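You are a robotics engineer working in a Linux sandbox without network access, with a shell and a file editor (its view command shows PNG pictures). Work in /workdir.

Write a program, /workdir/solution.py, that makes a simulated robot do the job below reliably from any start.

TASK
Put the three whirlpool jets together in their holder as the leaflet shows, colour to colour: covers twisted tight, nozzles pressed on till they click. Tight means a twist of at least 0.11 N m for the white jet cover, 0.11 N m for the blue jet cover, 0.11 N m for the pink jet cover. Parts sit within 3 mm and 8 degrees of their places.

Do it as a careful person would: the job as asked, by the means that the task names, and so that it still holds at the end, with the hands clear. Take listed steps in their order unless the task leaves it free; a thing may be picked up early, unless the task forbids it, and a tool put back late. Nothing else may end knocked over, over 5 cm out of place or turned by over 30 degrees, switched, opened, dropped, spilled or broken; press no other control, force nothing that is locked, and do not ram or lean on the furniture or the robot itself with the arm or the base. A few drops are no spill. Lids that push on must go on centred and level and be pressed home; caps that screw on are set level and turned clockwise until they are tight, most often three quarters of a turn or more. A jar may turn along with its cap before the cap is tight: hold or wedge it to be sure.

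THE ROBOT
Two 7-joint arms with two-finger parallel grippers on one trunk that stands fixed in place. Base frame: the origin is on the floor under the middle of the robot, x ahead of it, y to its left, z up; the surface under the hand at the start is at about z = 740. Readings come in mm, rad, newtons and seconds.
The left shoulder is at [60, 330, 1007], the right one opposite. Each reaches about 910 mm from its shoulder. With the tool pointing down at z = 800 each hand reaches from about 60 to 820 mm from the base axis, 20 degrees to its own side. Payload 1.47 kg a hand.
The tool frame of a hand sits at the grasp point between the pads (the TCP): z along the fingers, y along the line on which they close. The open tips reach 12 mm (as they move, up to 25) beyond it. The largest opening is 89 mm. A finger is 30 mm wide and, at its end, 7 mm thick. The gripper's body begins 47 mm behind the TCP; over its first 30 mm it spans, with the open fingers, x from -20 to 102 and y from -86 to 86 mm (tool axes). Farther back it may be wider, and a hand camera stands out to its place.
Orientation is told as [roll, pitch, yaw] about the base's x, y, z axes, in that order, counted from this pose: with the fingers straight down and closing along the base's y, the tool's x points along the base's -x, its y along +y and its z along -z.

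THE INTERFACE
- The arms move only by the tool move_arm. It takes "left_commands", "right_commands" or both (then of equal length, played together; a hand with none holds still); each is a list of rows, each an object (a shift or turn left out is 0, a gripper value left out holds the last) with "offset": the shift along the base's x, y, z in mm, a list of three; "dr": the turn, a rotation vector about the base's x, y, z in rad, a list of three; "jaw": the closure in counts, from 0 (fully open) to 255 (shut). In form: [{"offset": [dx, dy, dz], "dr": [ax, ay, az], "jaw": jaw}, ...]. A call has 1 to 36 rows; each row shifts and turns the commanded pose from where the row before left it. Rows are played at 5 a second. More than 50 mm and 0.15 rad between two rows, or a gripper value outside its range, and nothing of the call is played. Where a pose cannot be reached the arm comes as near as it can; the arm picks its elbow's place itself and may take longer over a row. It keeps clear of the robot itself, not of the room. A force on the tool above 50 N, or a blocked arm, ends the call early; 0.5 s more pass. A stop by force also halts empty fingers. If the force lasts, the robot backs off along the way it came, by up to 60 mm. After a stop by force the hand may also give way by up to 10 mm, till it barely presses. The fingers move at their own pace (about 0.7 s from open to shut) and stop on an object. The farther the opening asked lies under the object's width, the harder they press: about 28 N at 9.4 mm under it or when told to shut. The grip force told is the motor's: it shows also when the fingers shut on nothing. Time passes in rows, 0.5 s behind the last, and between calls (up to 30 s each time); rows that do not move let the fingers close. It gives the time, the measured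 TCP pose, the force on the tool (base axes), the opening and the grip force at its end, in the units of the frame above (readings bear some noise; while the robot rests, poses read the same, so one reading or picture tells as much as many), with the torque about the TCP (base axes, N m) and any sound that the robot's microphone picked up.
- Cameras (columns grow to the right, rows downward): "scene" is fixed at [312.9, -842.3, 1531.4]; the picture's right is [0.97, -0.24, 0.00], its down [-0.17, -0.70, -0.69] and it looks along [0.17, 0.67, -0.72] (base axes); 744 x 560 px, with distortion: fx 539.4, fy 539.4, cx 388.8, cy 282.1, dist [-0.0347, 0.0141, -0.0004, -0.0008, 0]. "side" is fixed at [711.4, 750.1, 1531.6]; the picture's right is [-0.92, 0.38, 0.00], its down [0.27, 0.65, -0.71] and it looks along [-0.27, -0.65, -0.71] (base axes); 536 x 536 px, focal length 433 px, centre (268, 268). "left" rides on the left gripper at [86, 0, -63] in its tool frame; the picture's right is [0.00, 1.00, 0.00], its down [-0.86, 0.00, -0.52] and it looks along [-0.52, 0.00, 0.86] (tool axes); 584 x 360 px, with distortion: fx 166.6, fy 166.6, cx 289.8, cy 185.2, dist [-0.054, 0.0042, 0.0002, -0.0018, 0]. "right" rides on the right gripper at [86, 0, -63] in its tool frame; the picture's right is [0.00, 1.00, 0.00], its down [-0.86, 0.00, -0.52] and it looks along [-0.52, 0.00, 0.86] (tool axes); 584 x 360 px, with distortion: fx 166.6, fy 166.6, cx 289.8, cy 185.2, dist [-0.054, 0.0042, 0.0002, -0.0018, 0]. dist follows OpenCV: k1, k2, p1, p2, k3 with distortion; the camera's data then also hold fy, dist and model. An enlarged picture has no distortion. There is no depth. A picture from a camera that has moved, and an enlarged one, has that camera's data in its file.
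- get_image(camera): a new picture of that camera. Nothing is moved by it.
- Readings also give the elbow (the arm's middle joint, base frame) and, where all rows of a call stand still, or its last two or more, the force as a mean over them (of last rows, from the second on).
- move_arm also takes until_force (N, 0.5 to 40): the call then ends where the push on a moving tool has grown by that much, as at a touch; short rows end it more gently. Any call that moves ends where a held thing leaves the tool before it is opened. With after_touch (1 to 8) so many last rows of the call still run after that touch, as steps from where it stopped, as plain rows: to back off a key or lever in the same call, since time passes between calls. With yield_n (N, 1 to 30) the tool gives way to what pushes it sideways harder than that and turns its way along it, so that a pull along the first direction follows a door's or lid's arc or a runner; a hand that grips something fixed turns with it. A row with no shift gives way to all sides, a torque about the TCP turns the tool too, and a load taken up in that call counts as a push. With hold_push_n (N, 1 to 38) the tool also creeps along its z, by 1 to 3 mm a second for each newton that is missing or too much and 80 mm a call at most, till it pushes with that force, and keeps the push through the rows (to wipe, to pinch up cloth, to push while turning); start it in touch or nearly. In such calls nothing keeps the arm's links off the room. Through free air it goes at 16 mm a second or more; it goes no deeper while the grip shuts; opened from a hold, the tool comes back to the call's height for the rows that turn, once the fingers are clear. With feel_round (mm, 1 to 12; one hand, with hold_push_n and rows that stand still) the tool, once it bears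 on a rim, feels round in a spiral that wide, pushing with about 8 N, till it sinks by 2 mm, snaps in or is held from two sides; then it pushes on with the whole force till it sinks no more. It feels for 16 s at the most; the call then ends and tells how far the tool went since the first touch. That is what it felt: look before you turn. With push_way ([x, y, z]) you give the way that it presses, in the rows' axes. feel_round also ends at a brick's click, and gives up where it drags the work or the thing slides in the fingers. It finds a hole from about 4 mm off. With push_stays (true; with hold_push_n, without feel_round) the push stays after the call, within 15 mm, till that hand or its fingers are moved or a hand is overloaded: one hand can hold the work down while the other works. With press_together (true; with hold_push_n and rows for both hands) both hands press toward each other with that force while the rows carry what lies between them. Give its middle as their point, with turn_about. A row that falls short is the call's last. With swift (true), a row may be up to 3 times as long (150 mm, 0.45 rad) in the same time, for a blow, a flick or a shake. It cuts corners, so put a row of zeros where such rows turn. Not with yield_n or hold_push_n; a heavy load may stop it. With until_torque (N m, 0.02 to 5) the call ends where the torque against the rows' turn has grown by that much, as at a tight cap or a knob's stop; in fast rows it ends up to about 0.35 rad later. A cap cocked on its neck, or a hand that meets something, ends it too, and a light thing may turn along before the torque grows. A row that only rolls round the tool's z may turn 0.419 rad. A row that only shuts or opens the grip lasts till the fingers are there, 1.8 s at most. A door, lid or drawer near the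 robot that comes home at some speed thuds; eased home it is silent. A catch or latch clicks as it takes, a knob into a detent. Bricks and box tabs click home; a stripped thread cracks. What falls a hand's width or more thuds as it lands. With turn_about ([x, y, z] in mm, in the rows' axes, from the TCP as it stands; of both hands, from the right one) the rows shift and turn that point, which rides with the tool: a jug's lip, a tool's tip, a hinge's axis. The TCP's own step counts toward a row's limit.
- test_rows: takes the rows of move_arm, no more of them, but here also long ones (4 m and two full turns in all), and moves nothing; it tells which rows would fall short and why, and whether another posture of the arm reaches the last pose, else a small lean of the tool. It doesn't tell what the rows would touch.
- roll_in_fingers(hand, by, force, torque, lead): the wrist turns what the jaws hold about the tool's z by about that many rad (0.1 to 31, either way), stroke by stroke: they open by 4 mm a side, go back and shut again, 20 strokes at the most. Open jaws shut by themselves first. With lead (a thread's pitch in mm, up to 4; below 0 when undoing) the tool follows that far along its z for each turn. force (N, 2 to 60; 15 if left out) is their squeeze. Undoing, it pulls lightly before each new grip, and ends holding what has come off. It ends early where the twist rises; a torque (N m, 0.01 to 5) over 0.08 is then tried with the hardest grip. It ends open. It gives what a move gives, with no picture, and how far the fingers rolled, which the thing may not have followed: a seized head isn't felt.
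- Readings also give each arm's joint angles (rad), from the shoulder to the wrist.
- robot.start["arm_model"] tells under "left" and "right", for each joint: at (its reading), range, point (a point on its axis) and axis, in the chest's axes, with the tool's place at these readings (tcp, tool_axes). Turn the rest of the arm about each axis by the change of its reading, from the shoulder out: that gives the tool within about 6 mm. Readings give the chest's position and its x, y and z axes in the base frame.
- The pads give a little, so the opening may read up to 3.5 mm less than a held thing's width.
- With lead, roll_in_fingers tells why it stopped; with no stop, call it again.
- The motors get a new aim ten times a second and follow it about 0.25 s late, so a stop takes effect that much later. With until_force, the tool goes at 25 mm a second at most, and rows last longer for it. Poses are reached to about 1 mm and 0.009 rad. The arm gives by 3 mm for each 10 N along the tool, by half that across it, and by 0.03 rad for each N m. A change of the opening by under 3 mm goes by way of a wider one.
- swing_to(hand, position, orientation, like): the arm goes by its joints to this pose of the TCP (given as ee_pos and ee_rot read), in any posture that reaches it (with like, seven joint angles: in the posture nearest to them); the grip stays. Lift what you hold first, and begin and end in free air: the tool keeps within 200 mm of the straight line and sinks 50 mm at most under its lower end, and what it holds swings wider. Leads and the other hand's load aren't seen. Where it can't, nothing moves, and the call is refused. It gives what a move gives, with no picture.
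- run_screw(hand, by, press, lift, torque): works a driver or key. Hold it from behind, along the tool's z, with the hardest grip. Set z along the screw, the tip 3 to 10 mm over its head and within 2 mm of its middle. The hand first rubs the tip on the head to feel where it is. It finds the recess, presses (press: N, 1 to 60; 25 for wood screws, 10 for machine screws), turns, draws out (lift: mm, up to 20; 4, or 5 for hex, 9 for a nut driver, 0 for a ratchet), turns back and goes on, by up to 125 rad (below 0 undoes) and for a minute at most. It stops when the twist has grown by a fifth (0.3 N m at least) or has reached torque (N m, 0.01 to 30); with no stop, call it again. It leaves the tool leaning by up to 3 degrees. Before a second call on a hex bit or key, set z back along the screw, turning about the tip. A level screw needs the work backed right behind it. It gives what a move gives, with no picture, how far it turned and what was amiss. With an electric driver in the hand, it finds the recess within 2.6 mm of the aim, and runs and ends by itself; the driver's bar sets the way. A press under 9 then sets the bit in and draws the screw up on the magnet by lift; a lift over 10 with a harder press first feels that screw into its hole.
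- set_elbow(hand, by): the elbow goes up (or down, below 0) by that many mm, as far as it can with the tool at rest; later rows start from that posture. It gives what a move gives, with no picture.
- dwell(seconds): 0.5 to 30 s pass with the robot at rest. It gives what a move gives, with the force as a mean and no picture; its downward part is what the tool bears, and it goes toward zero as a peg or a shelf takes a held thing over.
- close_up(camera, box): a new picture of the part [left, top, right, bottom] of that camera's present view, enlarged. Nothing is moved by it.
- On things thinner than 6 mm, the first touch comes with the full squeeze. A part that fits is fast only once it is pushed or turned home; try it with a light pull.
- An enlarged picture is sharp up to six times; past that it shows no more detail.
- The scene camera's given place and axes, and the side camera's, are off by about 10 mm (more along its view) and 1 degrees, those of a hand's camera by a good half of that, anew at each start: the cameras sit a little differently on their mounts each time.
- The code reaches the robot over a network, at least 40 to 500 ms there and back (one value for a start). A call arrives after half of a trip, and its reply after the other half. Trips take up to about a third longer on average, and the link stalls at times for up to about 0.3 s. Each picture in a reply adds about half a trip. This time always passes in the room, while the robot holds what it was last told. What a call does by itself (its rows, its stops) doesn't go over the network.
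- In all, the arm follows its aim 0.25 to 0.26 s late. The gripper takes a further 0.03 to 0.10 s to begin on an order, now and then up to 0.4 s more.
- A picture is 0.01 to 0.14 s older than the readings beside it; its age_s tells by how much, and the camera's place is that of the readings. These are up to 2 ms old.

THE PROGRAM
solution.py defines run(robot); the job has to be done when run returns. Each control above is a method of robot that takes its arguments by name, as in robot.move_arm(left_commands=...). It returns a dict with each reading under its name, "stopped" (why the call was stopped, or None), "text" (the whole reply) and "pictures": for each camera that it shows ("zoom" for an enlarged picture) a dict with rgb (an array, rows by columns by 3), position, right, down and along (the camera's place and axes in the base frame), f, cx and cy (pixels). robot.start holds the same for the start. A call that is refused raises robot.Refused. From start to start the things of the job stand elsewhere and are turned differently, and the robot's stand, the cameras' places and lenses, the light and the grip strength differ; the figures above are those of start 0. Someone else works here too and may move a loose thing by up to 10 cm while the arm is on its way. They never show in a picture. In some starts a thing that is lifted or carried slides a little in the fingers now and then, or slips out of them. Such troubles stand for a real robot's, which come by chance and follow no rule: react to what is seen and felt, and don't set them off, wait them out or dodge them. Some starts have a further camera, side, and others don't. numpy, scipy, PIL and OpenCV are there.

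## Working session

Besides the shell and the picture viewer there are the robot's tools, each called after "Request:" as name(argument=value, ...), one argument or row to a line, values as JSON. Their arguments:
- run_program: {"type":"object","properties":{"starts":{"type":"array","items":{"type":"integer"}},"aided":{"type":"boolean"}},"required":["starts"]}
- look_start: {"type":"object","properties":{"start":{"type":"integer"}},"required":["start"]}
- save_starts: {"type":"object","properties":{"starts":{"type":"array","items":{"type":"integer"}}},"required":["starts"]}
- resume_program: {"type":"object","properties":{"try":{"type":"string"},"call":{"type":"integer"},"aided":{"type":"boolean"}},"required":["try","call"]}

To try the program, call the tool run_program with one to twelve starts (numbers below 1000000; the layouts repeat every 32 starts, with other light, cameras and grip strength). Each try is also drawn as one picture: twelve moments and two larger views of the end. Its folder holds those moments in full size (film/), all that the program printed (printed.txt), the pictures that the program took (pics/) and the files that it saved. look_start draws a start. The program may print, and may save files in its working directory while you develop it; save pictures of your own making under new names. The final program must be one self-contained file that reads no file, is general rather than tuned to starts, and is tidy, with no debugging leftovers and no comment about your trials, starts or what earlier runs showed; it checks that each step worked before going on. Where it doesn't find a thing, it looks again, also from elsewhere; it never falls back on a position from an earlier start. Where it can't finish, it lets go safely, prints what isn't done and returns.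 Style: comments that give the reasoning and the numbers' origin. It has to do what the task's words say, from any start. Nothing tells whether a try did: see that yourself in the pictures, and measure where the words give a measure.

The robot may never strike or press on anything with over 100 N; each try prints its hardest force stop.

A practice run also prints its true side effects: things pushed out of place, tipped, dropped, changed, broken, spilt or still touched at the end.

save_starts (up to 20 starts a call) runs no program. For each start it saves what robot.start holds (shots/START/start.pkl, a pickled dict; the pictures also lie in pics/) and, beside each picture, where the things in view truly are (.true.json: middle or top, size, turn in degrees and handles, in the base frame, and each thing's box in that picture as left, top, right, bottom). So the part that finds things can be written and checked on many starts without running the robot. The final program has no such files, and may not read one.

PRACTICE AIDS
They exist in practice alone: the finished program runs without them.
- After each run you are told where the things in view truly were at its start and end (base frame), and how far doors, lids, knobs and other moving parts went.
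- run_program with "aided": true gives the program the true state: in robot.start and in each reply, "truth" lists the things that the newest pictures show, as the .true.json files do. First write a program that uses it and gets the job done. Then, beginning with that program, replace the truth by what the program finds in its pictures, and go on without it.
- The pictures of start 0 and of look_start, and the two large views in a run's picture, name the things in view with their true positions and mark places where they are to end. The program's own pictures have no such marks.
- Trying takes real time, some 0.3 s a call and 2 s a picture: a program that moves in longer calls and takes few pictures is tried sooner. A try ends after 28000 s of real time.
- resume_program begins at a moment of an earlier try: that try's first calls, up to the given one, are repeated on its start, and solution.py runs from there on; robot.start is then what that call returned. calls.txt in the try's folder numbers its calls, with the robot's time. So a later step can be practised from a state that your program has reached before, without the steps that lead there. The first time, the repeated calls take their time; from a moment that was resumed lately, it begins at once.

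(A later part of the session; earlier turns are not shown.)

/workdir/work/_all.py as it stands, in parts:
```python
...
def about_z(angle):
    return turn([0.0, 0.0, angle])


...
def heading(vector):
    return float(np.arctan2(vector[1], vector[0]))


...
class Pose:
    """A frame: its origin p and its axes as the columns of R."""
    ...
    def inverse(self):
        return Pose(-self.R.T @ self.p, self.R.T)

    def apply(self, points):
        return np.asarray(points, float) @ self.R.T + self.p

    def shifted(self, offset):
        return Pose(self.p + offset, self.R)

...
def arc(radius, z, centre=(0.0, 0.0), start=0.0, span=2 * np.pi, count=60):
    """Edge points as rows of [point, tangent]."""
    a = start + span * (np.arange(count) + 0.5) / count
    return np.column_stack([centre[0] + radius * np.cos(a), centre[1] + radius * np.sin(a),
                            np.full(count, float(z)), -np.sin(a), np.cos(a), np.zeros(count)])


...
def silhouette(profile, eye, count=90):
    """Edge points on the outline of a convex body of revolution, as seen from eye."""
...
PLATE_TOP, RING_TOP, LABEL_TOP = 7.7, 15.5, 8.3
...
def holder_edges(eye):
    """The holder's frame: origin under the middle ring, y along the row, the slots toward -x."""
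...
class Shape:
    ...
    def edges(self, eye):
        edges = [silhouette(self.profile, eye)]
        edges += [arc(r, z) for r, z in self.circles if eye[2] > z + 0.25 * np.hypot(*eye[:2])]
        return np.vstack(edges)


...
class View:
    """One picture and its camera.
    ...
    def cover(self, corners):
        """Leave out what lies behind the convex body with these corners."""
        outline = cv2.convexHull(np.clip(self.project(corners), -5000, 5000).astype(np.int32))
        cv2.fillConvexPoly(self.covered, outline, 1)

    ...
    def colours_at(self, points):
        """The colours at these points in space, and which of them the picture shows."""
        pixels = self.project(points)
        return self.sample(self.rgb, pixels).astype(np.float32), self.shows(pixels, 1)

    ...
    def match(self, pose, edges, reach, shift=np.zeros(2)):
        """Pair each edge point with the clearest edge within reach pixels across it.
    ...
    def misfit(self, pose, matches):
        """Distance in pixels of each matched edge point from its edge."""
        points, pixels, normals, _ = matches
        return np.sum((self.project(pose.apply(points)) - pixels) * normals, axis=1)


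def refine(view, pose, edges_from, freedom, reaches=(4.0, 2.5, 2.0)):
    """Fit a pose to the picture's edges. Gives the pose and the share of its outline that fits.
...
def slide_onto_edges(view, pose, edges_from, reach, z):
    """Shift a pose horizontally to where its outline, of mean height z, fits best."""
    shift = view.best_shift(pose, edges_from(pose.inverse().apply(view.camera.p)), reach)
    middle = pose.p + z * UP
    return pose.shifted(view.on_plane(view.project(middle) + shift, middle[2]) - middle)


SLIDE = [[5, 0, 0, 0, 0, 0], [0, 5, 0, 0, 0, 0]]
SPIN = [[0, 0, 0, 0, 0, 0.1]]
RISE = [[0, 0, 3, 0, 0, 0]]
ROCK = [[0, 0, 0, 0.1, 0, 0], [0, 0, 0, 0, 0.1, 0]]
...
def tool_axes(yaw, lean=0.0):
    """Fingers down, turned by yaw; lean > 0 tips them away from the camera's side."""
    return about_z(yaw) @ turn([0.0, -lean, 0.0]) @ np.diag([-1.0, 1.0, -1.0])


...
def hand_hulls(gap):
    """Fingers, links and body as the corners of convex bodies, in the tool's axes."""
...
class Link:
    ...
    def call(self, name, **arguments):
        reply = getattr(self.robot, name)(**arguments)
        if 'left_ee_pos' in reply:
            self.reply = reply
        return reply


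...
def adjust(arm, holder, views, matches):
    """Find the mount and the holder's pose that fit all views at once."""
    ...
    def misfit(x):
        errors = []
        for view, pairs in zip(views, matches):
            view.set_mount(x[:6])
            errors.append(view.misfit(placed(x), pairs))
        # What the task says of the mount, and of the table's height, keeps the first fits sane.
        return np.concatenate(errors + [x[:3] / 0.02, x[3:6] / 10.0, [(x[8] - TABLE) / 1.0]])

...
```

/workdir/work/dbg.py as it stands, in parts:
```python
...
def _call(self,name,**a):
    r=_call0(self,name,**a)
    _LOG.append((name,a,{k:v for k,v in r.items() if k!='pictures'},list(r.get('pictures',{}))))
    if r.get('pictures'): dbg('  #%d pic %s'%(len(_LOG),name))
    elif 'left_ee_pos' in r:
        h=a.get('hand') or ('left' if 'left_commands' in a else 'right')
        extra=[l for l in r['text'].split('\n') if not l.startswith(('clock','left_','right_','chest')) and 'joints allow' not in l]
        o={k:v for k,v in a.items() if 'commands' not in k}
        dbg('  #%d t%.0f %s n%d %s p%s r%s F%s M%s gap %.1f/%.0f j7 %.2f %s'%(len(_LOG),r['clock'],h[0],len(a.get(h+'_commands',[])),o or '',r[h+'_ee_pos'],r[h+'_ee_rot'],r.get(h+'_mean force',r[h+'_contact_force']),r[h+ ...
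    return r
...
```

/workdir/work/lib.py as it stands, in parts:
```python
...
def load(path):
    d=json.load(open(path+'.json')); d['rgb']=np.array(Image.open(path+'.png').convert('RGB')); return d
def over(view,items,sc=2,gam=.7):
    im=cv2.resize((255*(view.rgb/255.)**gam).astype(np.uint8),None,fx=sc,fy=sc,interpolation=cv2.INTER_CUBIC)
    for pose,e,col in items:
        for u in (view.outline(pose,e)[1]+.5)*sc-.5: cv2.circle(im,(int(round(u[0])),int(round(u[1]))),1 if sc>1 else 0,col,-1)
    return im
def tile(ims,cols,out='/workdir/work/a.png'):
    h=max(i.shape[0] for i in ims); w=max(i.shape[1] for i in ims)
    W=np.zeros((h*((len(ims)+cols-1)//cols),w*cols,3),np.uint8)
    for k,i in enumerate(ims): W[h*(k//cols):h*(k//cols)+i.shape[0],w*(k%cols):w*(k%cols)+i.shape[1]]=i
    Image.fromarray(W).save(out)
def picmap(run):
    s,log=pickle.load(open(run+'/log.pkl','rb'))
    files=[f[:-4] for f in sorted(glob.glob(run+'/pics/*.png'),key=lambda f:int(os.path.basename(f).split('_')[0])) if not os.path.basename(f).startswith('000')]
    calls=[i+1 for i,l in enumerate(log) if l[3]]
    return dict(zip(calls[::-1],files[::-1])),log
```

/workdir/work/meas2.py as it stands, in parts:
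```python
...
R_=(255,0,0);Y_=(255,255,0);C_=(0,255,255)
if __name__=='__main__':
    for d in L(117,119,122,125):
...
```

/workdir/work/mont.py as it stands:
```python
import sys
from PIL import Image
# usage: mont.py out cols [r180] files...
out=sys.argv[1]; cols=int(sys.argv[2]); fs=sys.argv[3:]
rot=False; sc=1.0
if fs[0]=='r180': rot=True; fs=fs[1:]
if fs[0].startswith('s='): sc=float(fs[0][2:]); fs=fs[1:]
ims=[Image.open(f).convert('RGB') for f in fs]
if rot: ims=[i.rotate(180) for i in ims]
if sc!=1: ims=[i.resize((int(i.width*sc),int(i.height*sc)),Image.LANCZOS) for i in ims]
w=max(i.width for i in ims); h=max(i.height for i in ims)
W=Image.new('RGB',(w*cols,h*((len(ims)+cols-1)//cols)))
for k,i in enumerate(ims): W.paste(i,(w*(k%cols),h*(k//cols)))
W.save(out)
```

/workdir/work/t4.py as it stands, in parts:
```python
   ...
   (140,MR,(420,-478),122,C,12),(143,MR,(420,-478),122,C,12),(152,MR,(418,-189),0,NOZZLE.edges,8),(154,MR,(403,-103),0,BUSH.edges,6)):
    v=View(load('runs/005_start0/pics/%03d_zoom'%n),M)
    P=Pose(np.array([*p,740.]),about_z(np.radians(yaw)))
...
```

Request:
resume_program(
  try="008_start0",
  call=145,
)

```text
start 0: the program ran to its end; ended at 282 s after 52 calls; force stops 0; side effects: none; picture: runs/010_start0/film.png
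truly, at the start (base frame, mm): white jet housing middle [459.0, 445.0, 756.0], turned 57.0 degrees; ceramic bush middle [564.0, 181.0, 744.0], turned -5.0 degrees; impeller middle [725.0, 182.0, 752.0], turned -102.0 degrees; blue jet housing middle [410.0, 284.0, 756.0], turned -88.0 degrees; ceramic bush middle [846.0, 159.0, 744.0], turned -105.0 degrees; impeller middle [663.0, 110.0, 752.0], turned 0.0 degrees; pink jet housing middle [654.0, 354.0, 756.0], turned -103.0 degrees; ceramic bush middle [403.0, -103.0, 744.0], turned 85.0 degrees; impeller middle [653.0, -34.0, 752.0], turned -134.0 degrees; white jet cover middle [647.0, -533.0, 756.0], turned -125.0 degrees; white nozzle middle [743.0, -265.0, 749.0], turned -133.0 degrees; white nozzle middle [434.0, 52.0, 749.0], turned 46.0 degrees; blue jet cover middle [420.0, -478.0, 756.0], turned 122.0 degrees; blue nozzle middle [418.0, -189.0, 749.0], turned 35.0 degrees; blue nozzle middle [739.0, 46.0, 749.0], turned -12.0 degrees; pink jet cover middle [578.0, -304.0, 756.0], turned 33.0 degrees
truly, at the end (base frame, mm): white jet housing middle [459.0, 445.0, 756.0], turned 57.0 degrees; ceramic bush middle [516.0, 208.0, 744.0], turned -6.0 degrees; impeller middle [725.0, 182.0, 752.0], turned -102.0 degrees; blue jet housing middle [545.0, -50.0, 764.0], turned -89.0 degrees; ceramic bush middle [846.0, 159.0, 744.0], turned -105.0 degrees; impeller middle [549.0, -50.0, 764.0], turned 0.0 degrees; pink jet housing middle [654.0, 354.0, 756.0], turned -103.0 degrees; ceramic bush middle [403.0, -103.0, 744.0], turned 85.0 degrees; impeller middle [653.0, -34.0, 752.0], turned -134.0 degrees; white jet cover middle [647.0, -533.0, 756.0], turned -125.0 degrees; white nozzle middle [743.0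, -265.0, 749.0], turned -133.0 degrees; white nozzle middle [434.0, 52.0, 749.0], turned 46.0 degrees; blue jet cover middle [549.0, -50.0, 784.0], turned 41.0 degrees; blue nozzle middle [575.0, -28.0, 789.0], turned 51.0 degrees; blue nozzle middle [739.0, 46.0, 749.0], turned -12.0 degrees; pink jet cover middle [578.0, -304.0, 756.0], turned 33.0 degrees
```

```bash
cd /workdir; cat runs/010_start0/debug.txt | cut -c1-200 | sed 's/, /,/g'; python3 work/mont.py work/a.png 3 r180 $(ls runs/010_start0/pics/*zoom.png | tail -3)
```

```text
[574.8,-29.3,829.3] -2.424 [0.3,0.0,0.1] 0.0 18.7  []
[574.7,-28.9,818.1] -2.424 [-0.6,0.2,0.1] 0.0 18.7  []
[574.6,-28.8,814.8] -2.424 [0.1,-0.6,0.7] 0.0 18.7  []
[575.1,-28.7,814.0] -2.424 [2.1,-0.9,0.0] -0.03 18.7  []
[575.1,-28.6,813.3] -2.424 [0.6,-0.4,0.0] 0.0 18.7  []
[575.1,-28.5,812.9] -2.424 [-0.4,-0.3,1.8] 0.02 18.7  []
[575.3,-28.6,812.5] -2.424 [-0.1,-0.4,1.2] 0.01 18.7  []
[575.2,-28.6,812.1] -2.424 [-0.7,-1.6,2.5] 0.0 18.7  []
[575.2,-28.5,811.9] -2.424 [-0.2,-1.7,3.5] -0.01 18.7  []
[575.4,-28.5,811.3] -2.424 [-1.1,-0.7,5.0] -0.01 18.7  []
[575.6,-28.4,811.2] -2.424 [-0.4,-1.1,4.8] 0.03 18.7  []
[575.5,-28.1,810.6] -2.426 [0.3,-0.7,5.3] -0.01 18.7  []
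[575.5,-27.9,810.1] -2.426 [-0.7,-1.7,6.5] 0.05 18.7  []
[575.5,-28.0,810.0] -2.426 [0.4,-1.9,6.6] 0.02 18.7  []
[575.6,-27.9,809.6] -2.424 [-1.9,-1.3,8.1] -0.02 18.7  []
[575.7,-27.9,809.6] -2.424 [-1.3,-1.6,8.0] 0.01 18.7  []
[575.7,-27.8,809.2] -2.424 [-0.2,-0.7,9.0] 0.01 18.7  []
[575.7,-27.3,807.5] -2.426 [-0.9,-0.8,7.5] 0.01 18.7 heard: snap ['heard']
[575.7,-27.5,806.8] -2.424 [-1.7,-0.2,7.9] 0.0 18.7  []
[575.8,-27.4,806.7] -2.424 [-0.9,-0.7,9.6] 0.03 18.7  []
[575.9,-27.4,806.7] -2.424 [0.1,0.3,8.7] -0.03 18.7  []
[575.9,-27.3,806.7] -2.424 [-1.4,-1.0,10.7] -0.01 18.7  []
[576.0,-27.3,806.6] -2.424 [-2.0,-0.8,12.9] -0.01 18.7  []
[576.0,-27.3,806.6] -2.424 [-2.8,-0.9,14.2] -0.02 18.7  []
[576.1,-27.2,806.5] -2.426 [-3.2,-2.6,15.0] -0.04 18.7  []
[576.3,-27.0,805.8] -2.426 [-3.9,-4.5,16.0] -0.08 18.7  []
[576.3,-27.0,805.7] -2.426 [-3.7,-2.5,15.9] -0.06 18.7  []
[576.3,-27.0,805.6] -2.426 [-3.8,-3.3,17.7] -0.02 18.7  []
[576.4,-27.0,805.6] -2.426 [-4.7,-3.6,20.6] -0.02 18.7  []
[576.4,-27.0,805.6] -2.426 [-5.3,-3.6,20.6] -0.04 18.7  []
[576.4,-27.0,805.5] -2.426 [-4.4,-4.1,22.0] -0.05 18.7  []
[576.4,-27.0,805.5] -2.426 [-5.3,-5.3,22.9] -0.01 18.7  []
[576.4,-27.0,805.4] -2.426 [-6.9,-5.8,24.7] -0.02 18.7  []
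[576.4,-27.0,805.5] -2.426 [-6.0,-4.9,24.0] -0.01 18.7  []
[576.4,-27.0,805.5] -2.426 [-5.5,-4.9,21.6] 0.02 18.7  []
[576.4,-27.0,805.5] -2.426 [-4.6,-4.7,19.9] -0.01 18.7  []
[576.4,-27.1,805.5] -2.426 [-3.9,-2.9,17.8] -0.06 18.7  []
[576.3,-27.1,805.5] -2.426 [-3.2,-2.3,16.6] -0.07 18.7  []
[576.3,-27.1,805.5] -2.426 [-2.3,-2.1,14.6] -0.03 18.7  []
[576.3,-27.2,805.5] -2.426 [-2.2,-2.0,12.6] -0.02 18.7  []
[576.3,-27.2,805.5] -2.426 [-1.0,-0.8,10.5] -0.02 18.7  []
[576.2,-27.2,805.5] -2.426 [-0.5,-1.0,9.8] -0.05 18.7  []
[576.2,-27.2,805.5] -2.426 [0.3,-0.2,7.8] -0.05 18.7  []
[576.2,-27.3,805.6] -2.426 [0.4,2.2,6.7] -0.03 18.7  []
[576.1,-27.4,805.6] -2.426 [0.9,1.2,3.9] -0.03 18.7  []
[576.0,-27.5,805.6] -2.426 [1.4,1.0,2.7] -0.04 18.7  []
[575.4,-27.8,805.5] -2.426 [2.0,1.3,2.3] -0.04 18.7  []
[574.8,-29.3,804.8] -2.419 [0.2,-1.2,2.2] -0.01 32.4  []
[574.9,-28.5,834.5] -2.419 [-0.4,-0.7,1.0] 0.0 32.4  []
```

View /workdir/work/a.png

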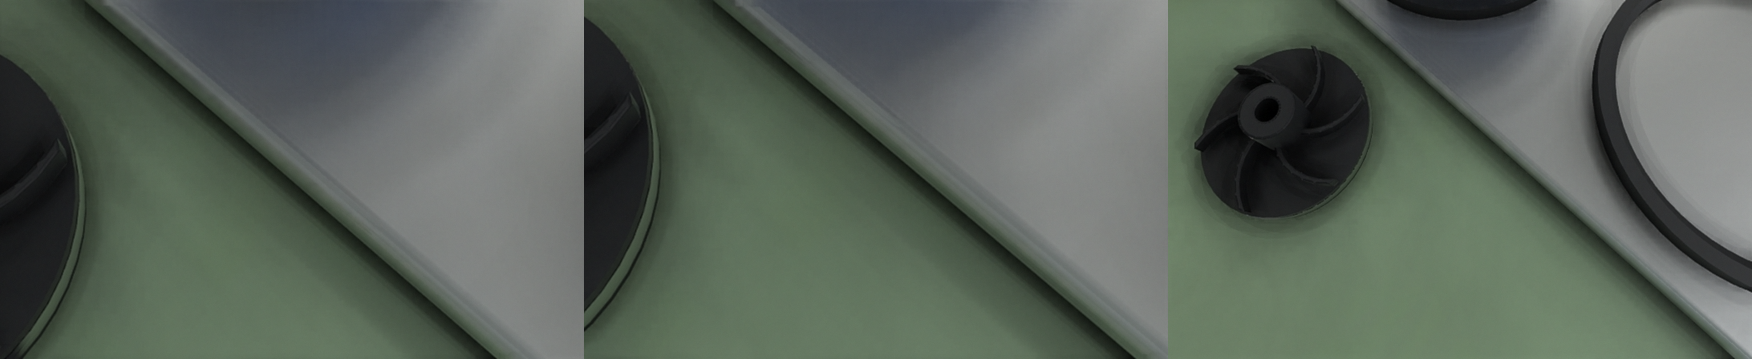

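```bash
cd /workdir
grep -n "CAL" runs/008_start0/debug.txt; cat > work/t5.py <<'E'
import sys; sys.path.insert(0,'/workdir/work')
from lib import *
m,log=picmap('/workdir/runs/008_start0')
ML5=np.array([.0083,-.002,.0054,-.22,-1.05,-9.05])
class A: pass
def cal(calls):
    arm=A(); arm.mount=np.zeros(6); holder=Pose(np.array([550,-50,740.])); views=[];matches=[]
    for c in calls:
        view=View(load(m[c]),arm.mount); hand(view,c,10 if not views else .7)
        seen = slide_onto_edges(view, holder, holder_edges, 25.0, PLATE_TOP)
        seen, _ = refine(view, seen, holder_edges, SLIDE + SPIN + [[0, 0, 10, 0, 0, 0]], (8.0, 5.0, 3.0))
        seen, share = refine(view, seen, holder_edges, SLIDE + SPIN + RISE + ROCK)
        views.append(view); matches.append(view.match(seen, holder_edges(seen.inverse().apply(view.camera.p)), 2.0))
        holder=adjust(arm,holder,views,matches)
    return arm.mount,holder
def state(c):
    r=[l[2] for l in log[:c] if 'left_ee_pos' in l[2]][-1]; h=log[c-1][1]['camera']
    return Pose(np.array(r[h+'_ee_pos']),Rotation.from_euler('xyz',r[h+'_ee_rot']).as_matrix()@tool_axes(0)),r[h+'_finger_gap']
def hand(view,c,mg=.7):
    P,g=state(c)
    for corners in hand_hulls(g): view.cover(P.apply(corners+mg*np.sign(corners-corners.mean(0))))
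pc=sorted(m)
ML,HL=cal(pc[:5]); MR,HR=cal([c for c in pc if c>87][:5])
print(ML,HL.p,MR,HR.p)
def V(c,M):
    c=min(k for k in m if k>=c); v=View(load(m[c]),M); hand(v,c); return v
def tune(name,views,edges,par,names):
    # views: (view,pose,free z, group)
    par=np.array(par,float); par0=par.copy()
    for it in range(4):
        E=lambda e,p=par: edges(e,p)
        poses=[refine(v,P,E,SLIDE+SPIN*(name=='cover'),(6,3,2))[0] for v,P in views]
        ms=[]
        for (v,_),P in zip(views,poses):
            eye=P.inverse().apply(v.camera.p); e=edges(eye,par); 
            pts,pix,nor,n=v.match(P,e,2.5)
            idx=[np.argmin(np.linalg.norm(e[:,:3]-q,axis=1)) for q in pts]; ms.append((eye,idx,pix,nor))
        def res(x):
            out=[(x[:len(par)]-par0)/2]
            for k,((v,_),P,(eye,idx,pix,nor)) in enumerate(zip(views,poses,ms)):
                Q=P.shifted([*x[len(par)+2*k:len(par)+2*k+2],0])
                out.append(v.misfit(Q,(edges(eye,x[:len(par)])[idx,:3],pix,nor,0)))
            return np.concatenate(out)
        r=least_squares(res,np.append(par,np.zeros(2*len(views))),loss='cauchy',f_scale=.5,x_scale=1,diff_step=None)
        par=r.x[:len(par)]; views=[(v,P) for (v,_),P in zip(views,poses)]
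    print(name,dict(zip(names,np.round(par,2))),'med',np.median(np.abs(r.fun)).round(2),[np.round(P.p,1).tolist() for P in poses])
    return [over(v,[(P,edges(P.inverse().apply(v.camera.p),par),(255,255,0))],sc=1) for v,P in views]
def P(x,y,z,a=0): return Pose(np.array([x,y,z],float),about_z(np.radians(a)))
V5=lambda n,M: View(load('runs/005_start0/pics/%03d_zoom'%n),M)
if __name__=='__main__':
  zl,zr=HL.p[2],HR.p[2]
  ims=tune('imp',[(V(62,ML),P(663.4,109.5,zl)),(V(68,ML),P(662.6,110.2,zl)),(V5(130,ML),P(663,109.6,zl)),(V5(132,ML),P(663,109.6,zl))],
     lambda e,p: np.vstack([arc(p[0],p[1],count=90),arc(p[2],p[3]),arc(p[4],p[3])]),[26,6,8,24.7,3.25],'r z hub top hole'.split())
  ims+=tune('cover',[(V(101,MR),P(419.2,-477.6,zr,122)),(V(106,MR),P(419.3,-477.8,zr,122)),(V5(138,MR),P(419.2,-477.6,zr,122)),(V5(143,MR),P(419.2,-477.6,zr,122))],
     lambda e,p: np.vstack([silhouette(((p[0],p[1]),(p[0],11),(p[0]-.8,p[2])),e)]+[arc(p[3],p[4],(x,0),count=16) for x in (p[5],-p[5])]),[48.3,0,12.5,3.25,19.7,34],'r z0 top dot studtop studr'.split())
  ims+=tune('noz',[(V(137,MR),P(417.6,-188,zr)),(V(142,MR),P(417.5,-188.4,zr)),(V5(152,MR),P(417.6,-188,zr)),(V5(150,MR),P(417.6,-188,zr))],
     lambda e,p: np.vstack([silhouette(((p[0],0.),(p[1],3),(p[1],11),(p[2],14.8),(p[3],17),(p[4],p[5])),e),arc(p[4],p[5])]),[9,9.5,8.4,6,4,17.5],'r0 r r148 r17 hole top'.split())
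  tile([cv2.resize(i,None,fx=.75,fy=.75,interpolation=cv2.INTER_AREA) for i in ims],4)
E
python3 work/t5.py
```

```text
12:CAL [0.01, 0.0, 0.0, -0.78, -1.51, -8.88] [551.13, -49.94, 740.3] 0.006
131:CAL [-0.02, -0.0, -0.01, -0.21, -5.3, 0.83] [549.15, -49.65, 738.82] 0.003
[ 4.97954755e-03  3.83851178e-06  1.47067351e-03 -7.68624469e-01
 -1.52407445e+00 -8.87121745e+00] [551.13715074 -49.94105563 740.29575041] [-2.18579533e-02 -7.74468306e-04 -6.58504972e-03 -2.28496462e-01
 -5.30158216e+00  8.44442174e-01] [549.14057419 -49.64843081 738.80627195]
imp {'r': np.float64(25.79), 'z': np.float64(9.06), 'hub': np.float64(7.81), 'top': np.float64(27.01), 'hole': np.float64(3.28)} med 0.46 [[663.0, 109.3, 740.3], [661.0, 109.8, 740.3], [661.4, 109.9, 740.3], [662.9, 109.1, 740.3]]
cover {'r': np.float64(47.93), 'z0': np.float64(0.89), 'top': np.float64(11.91), 'dot': np.float64(3.21), 'studtop': np.float64(19.95), 'studr': np.float64(33.82)} med 0.12 [[419.1, -477.3, 738.8], [419.4, -477.1, 738.8], [418.6, -477.3, 738.8], [419.5, -477.4, 738.8]]
noz {'r0': np.float64(8.9), 'r': np.float64(9.46), 'r148': np.float64(8.29), 'r17': np.float64(6.16), 'hole': np.float64(3.92), 'top': np.float64(17.55)} med 0.25 [[417.6, -187.9, 738.8], [417.6, -188.4, 738.8], [417.3, -188.3, 738.8], [415.9, -188.1, 738.8]]
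```

View /workdir/work/a.png

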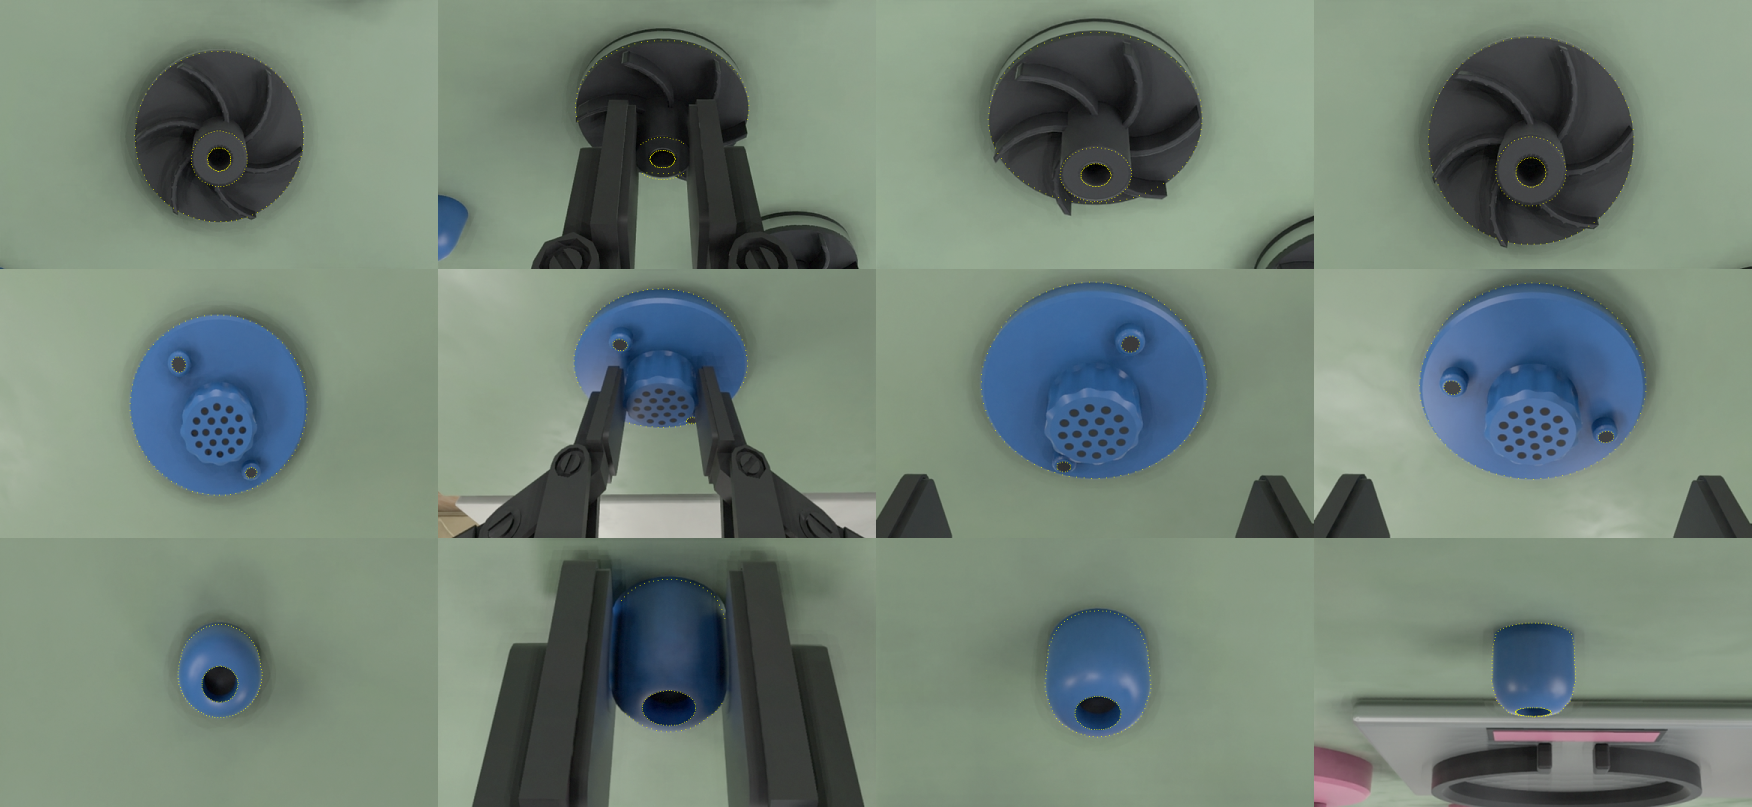

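```bash
cd /workdir; cat > work/t6.py <<'E'
import sys; sys.path.insert(0,'/workdir/work')
from t5 import *
zl=HL.p[2]
# radial profiles: for each view, where along z (at r=26, near side) are the edges?
c=np.array([663.1,109.6,zl])
for nm,v in (('62',V(62,ML)),('130',V5(130,ML)),('132',V5(132,ML)),('128',V5(128,ML))):
    E=lambda e: np.vstack([arc(7.9,25),arc(3.25,25)])
    Pp,s=refine(v,Pose(c),E,SLIDE,(8,4,2))
    eye=v.camera.p-Pp.p; a0=heading(eye)
    zs=np.arange(-3,12,.25)
    prof=np.array([np.median(v.colours_at(Pp.apply(arc(26,z,start=a0-.4,span=.8,count=30)[:,:3]))[0][:,1]) for z in zs])
    prof2=np.array([np.median(v.colours_at(Pp.apply(arc(26,z,start=a0+np.pi-1,span=2,count=50)[:,:3]))[0][:,1]) for z in zs])
    rs=np.arange(24.5,27.5,.125)
    prof3=np.array([np.median(v.colours_at(Pp.apply(np.vstack([arc(r,4,start=a0+k*1.45-.15,span=.3,count=20)[:,:3] for k in (1,-1)])))[0][:,1]) for r in rs])
    print(nm,np.round(Pp.p,2),round(s,2),'eye',np.round(eye))
    print(' near',' '.join('%g:%d'%(z,p) for z,p in zip(zs[::2],prof[::2])))
    print(' far ',' '.join('%g:%d'%(z,p) for z,p in zip(zs[::4],prof2[::4])))
    print(' side',' '.join('%g:%d'%(z,p) for z,p in zip(rs[::2],prof3[::2])))
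E
python3 work/t6.py | tail -16
```

```text
62 [663.35 109.43 740.3 ] 0.88 eye [-45. -14. 189.]
 near -3:78 -2.5:78 -2:78 -1.5:77 -1:77 -0.5:76 0:74 0.5:74 1:75 1.5:77 2:79 2.5:82 3:82 3.5:79 4:76 4.5:72 5:67 5.5:62 6:58 6.5:54 7:52 7.5:51 8:48 8.5:46 9:43 9.5:41 10:39 10.5:39 11:39 11.5:40
 far  -3:29 -2:29 -1:31 0:30 1:31 2:32 3:32 4:32 5:33 6:33 7:34 8:69 9:84 10:86 11:87
 side 24.5:35 24.75:36 25:36 25.25:37 25.5:37 25.75:37 26:38 26.25:42 26.5:64 26.75:76 27:77 27.25:78
130 [662.99 109.85 740.3 ] 0.97 eye [-104.    0.  140.]
 near -3:107 -2.5:105 -2:104 -1.5:101 -1:97 -0.5:95 0:88 0.5:36 1:22 1.5:29 2:72 2.5:90 3:94 3.5:99 4:103 4.5:105 5:107 5.5:109 6:59 6.5:33 7:35 7.5:35 8:37 8.5:39 9:39 9.5:39 10:39 10.5:38 11:38 11.5:37
 far  -3:30 -2:30 -1:32 0:33 1:34 2:35 3:35 4:35 5:35 6:34 7:32 8:75 9:104 10:112 11:115
 side 24.5:34 24.75:35 25:36 25.25:35 25.5:35 25.75:36 26:39 26.25:66 26.5:70 26.75:83 27:85 27.25:86
132 [663.3  109.14 740.3 ] 0.96 eye [-35.  -0. 139.]
 near -3:91 -2.5:91 -2:92 -1.5:92 -1:92 -0.5:92 0:91 0.5:89 1:86 1.5:83 2:79 2.5:73 3:69 3.5:68 4:66 4.5:64 5:63 5.5:62 6:61 6.5:58 7:56 7.5:52 8:49 8.5:46 9:43 9.5:41 10:40 10.5:40 11:40 11.5:40
 far  -3:29 -2:28 -1:29 0:29 1:31 2:31 3:31 4:31 5:32 6:32 7:32 8:61 9:74 10:77 11:80
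 side 24.5:33 24.75:34 25:34 25.25:35 25.5:35 25.75:36 26:36 26.25:36 26.5:40 26.75:60 27:77 27.25:77
128 [663.53 109.98 740.3 ] 0.99 eye [-187.   -2.   98.]
 near -3:114 -2.5:109 -2:104 -1.5:97 -1:91 -0.5:90 0:28 0.5:17 1:18 1.5:26 2:78 2.5:86 3:91 3.5:94 4:95 4.5:96 5:95 5.5:94 6:27 6.5:28 7:27 7.5:26 8:35 8.5:35 9:34 9.5:33 10:30 10.5:29 11:29 11.5:28
 far  -3:18 -2:14 -1:14 0:15 1:16 2:17 3:17 4:19 5:26 6:30 7:32 8:32 9:33 10:33 11:42
 side 24.5:39 24.75:39 25:40 25.25:41 25.5:48 25.75:54 26:66 26.25:77 26.5:89 26.75:85 27:84 27.25:85
```

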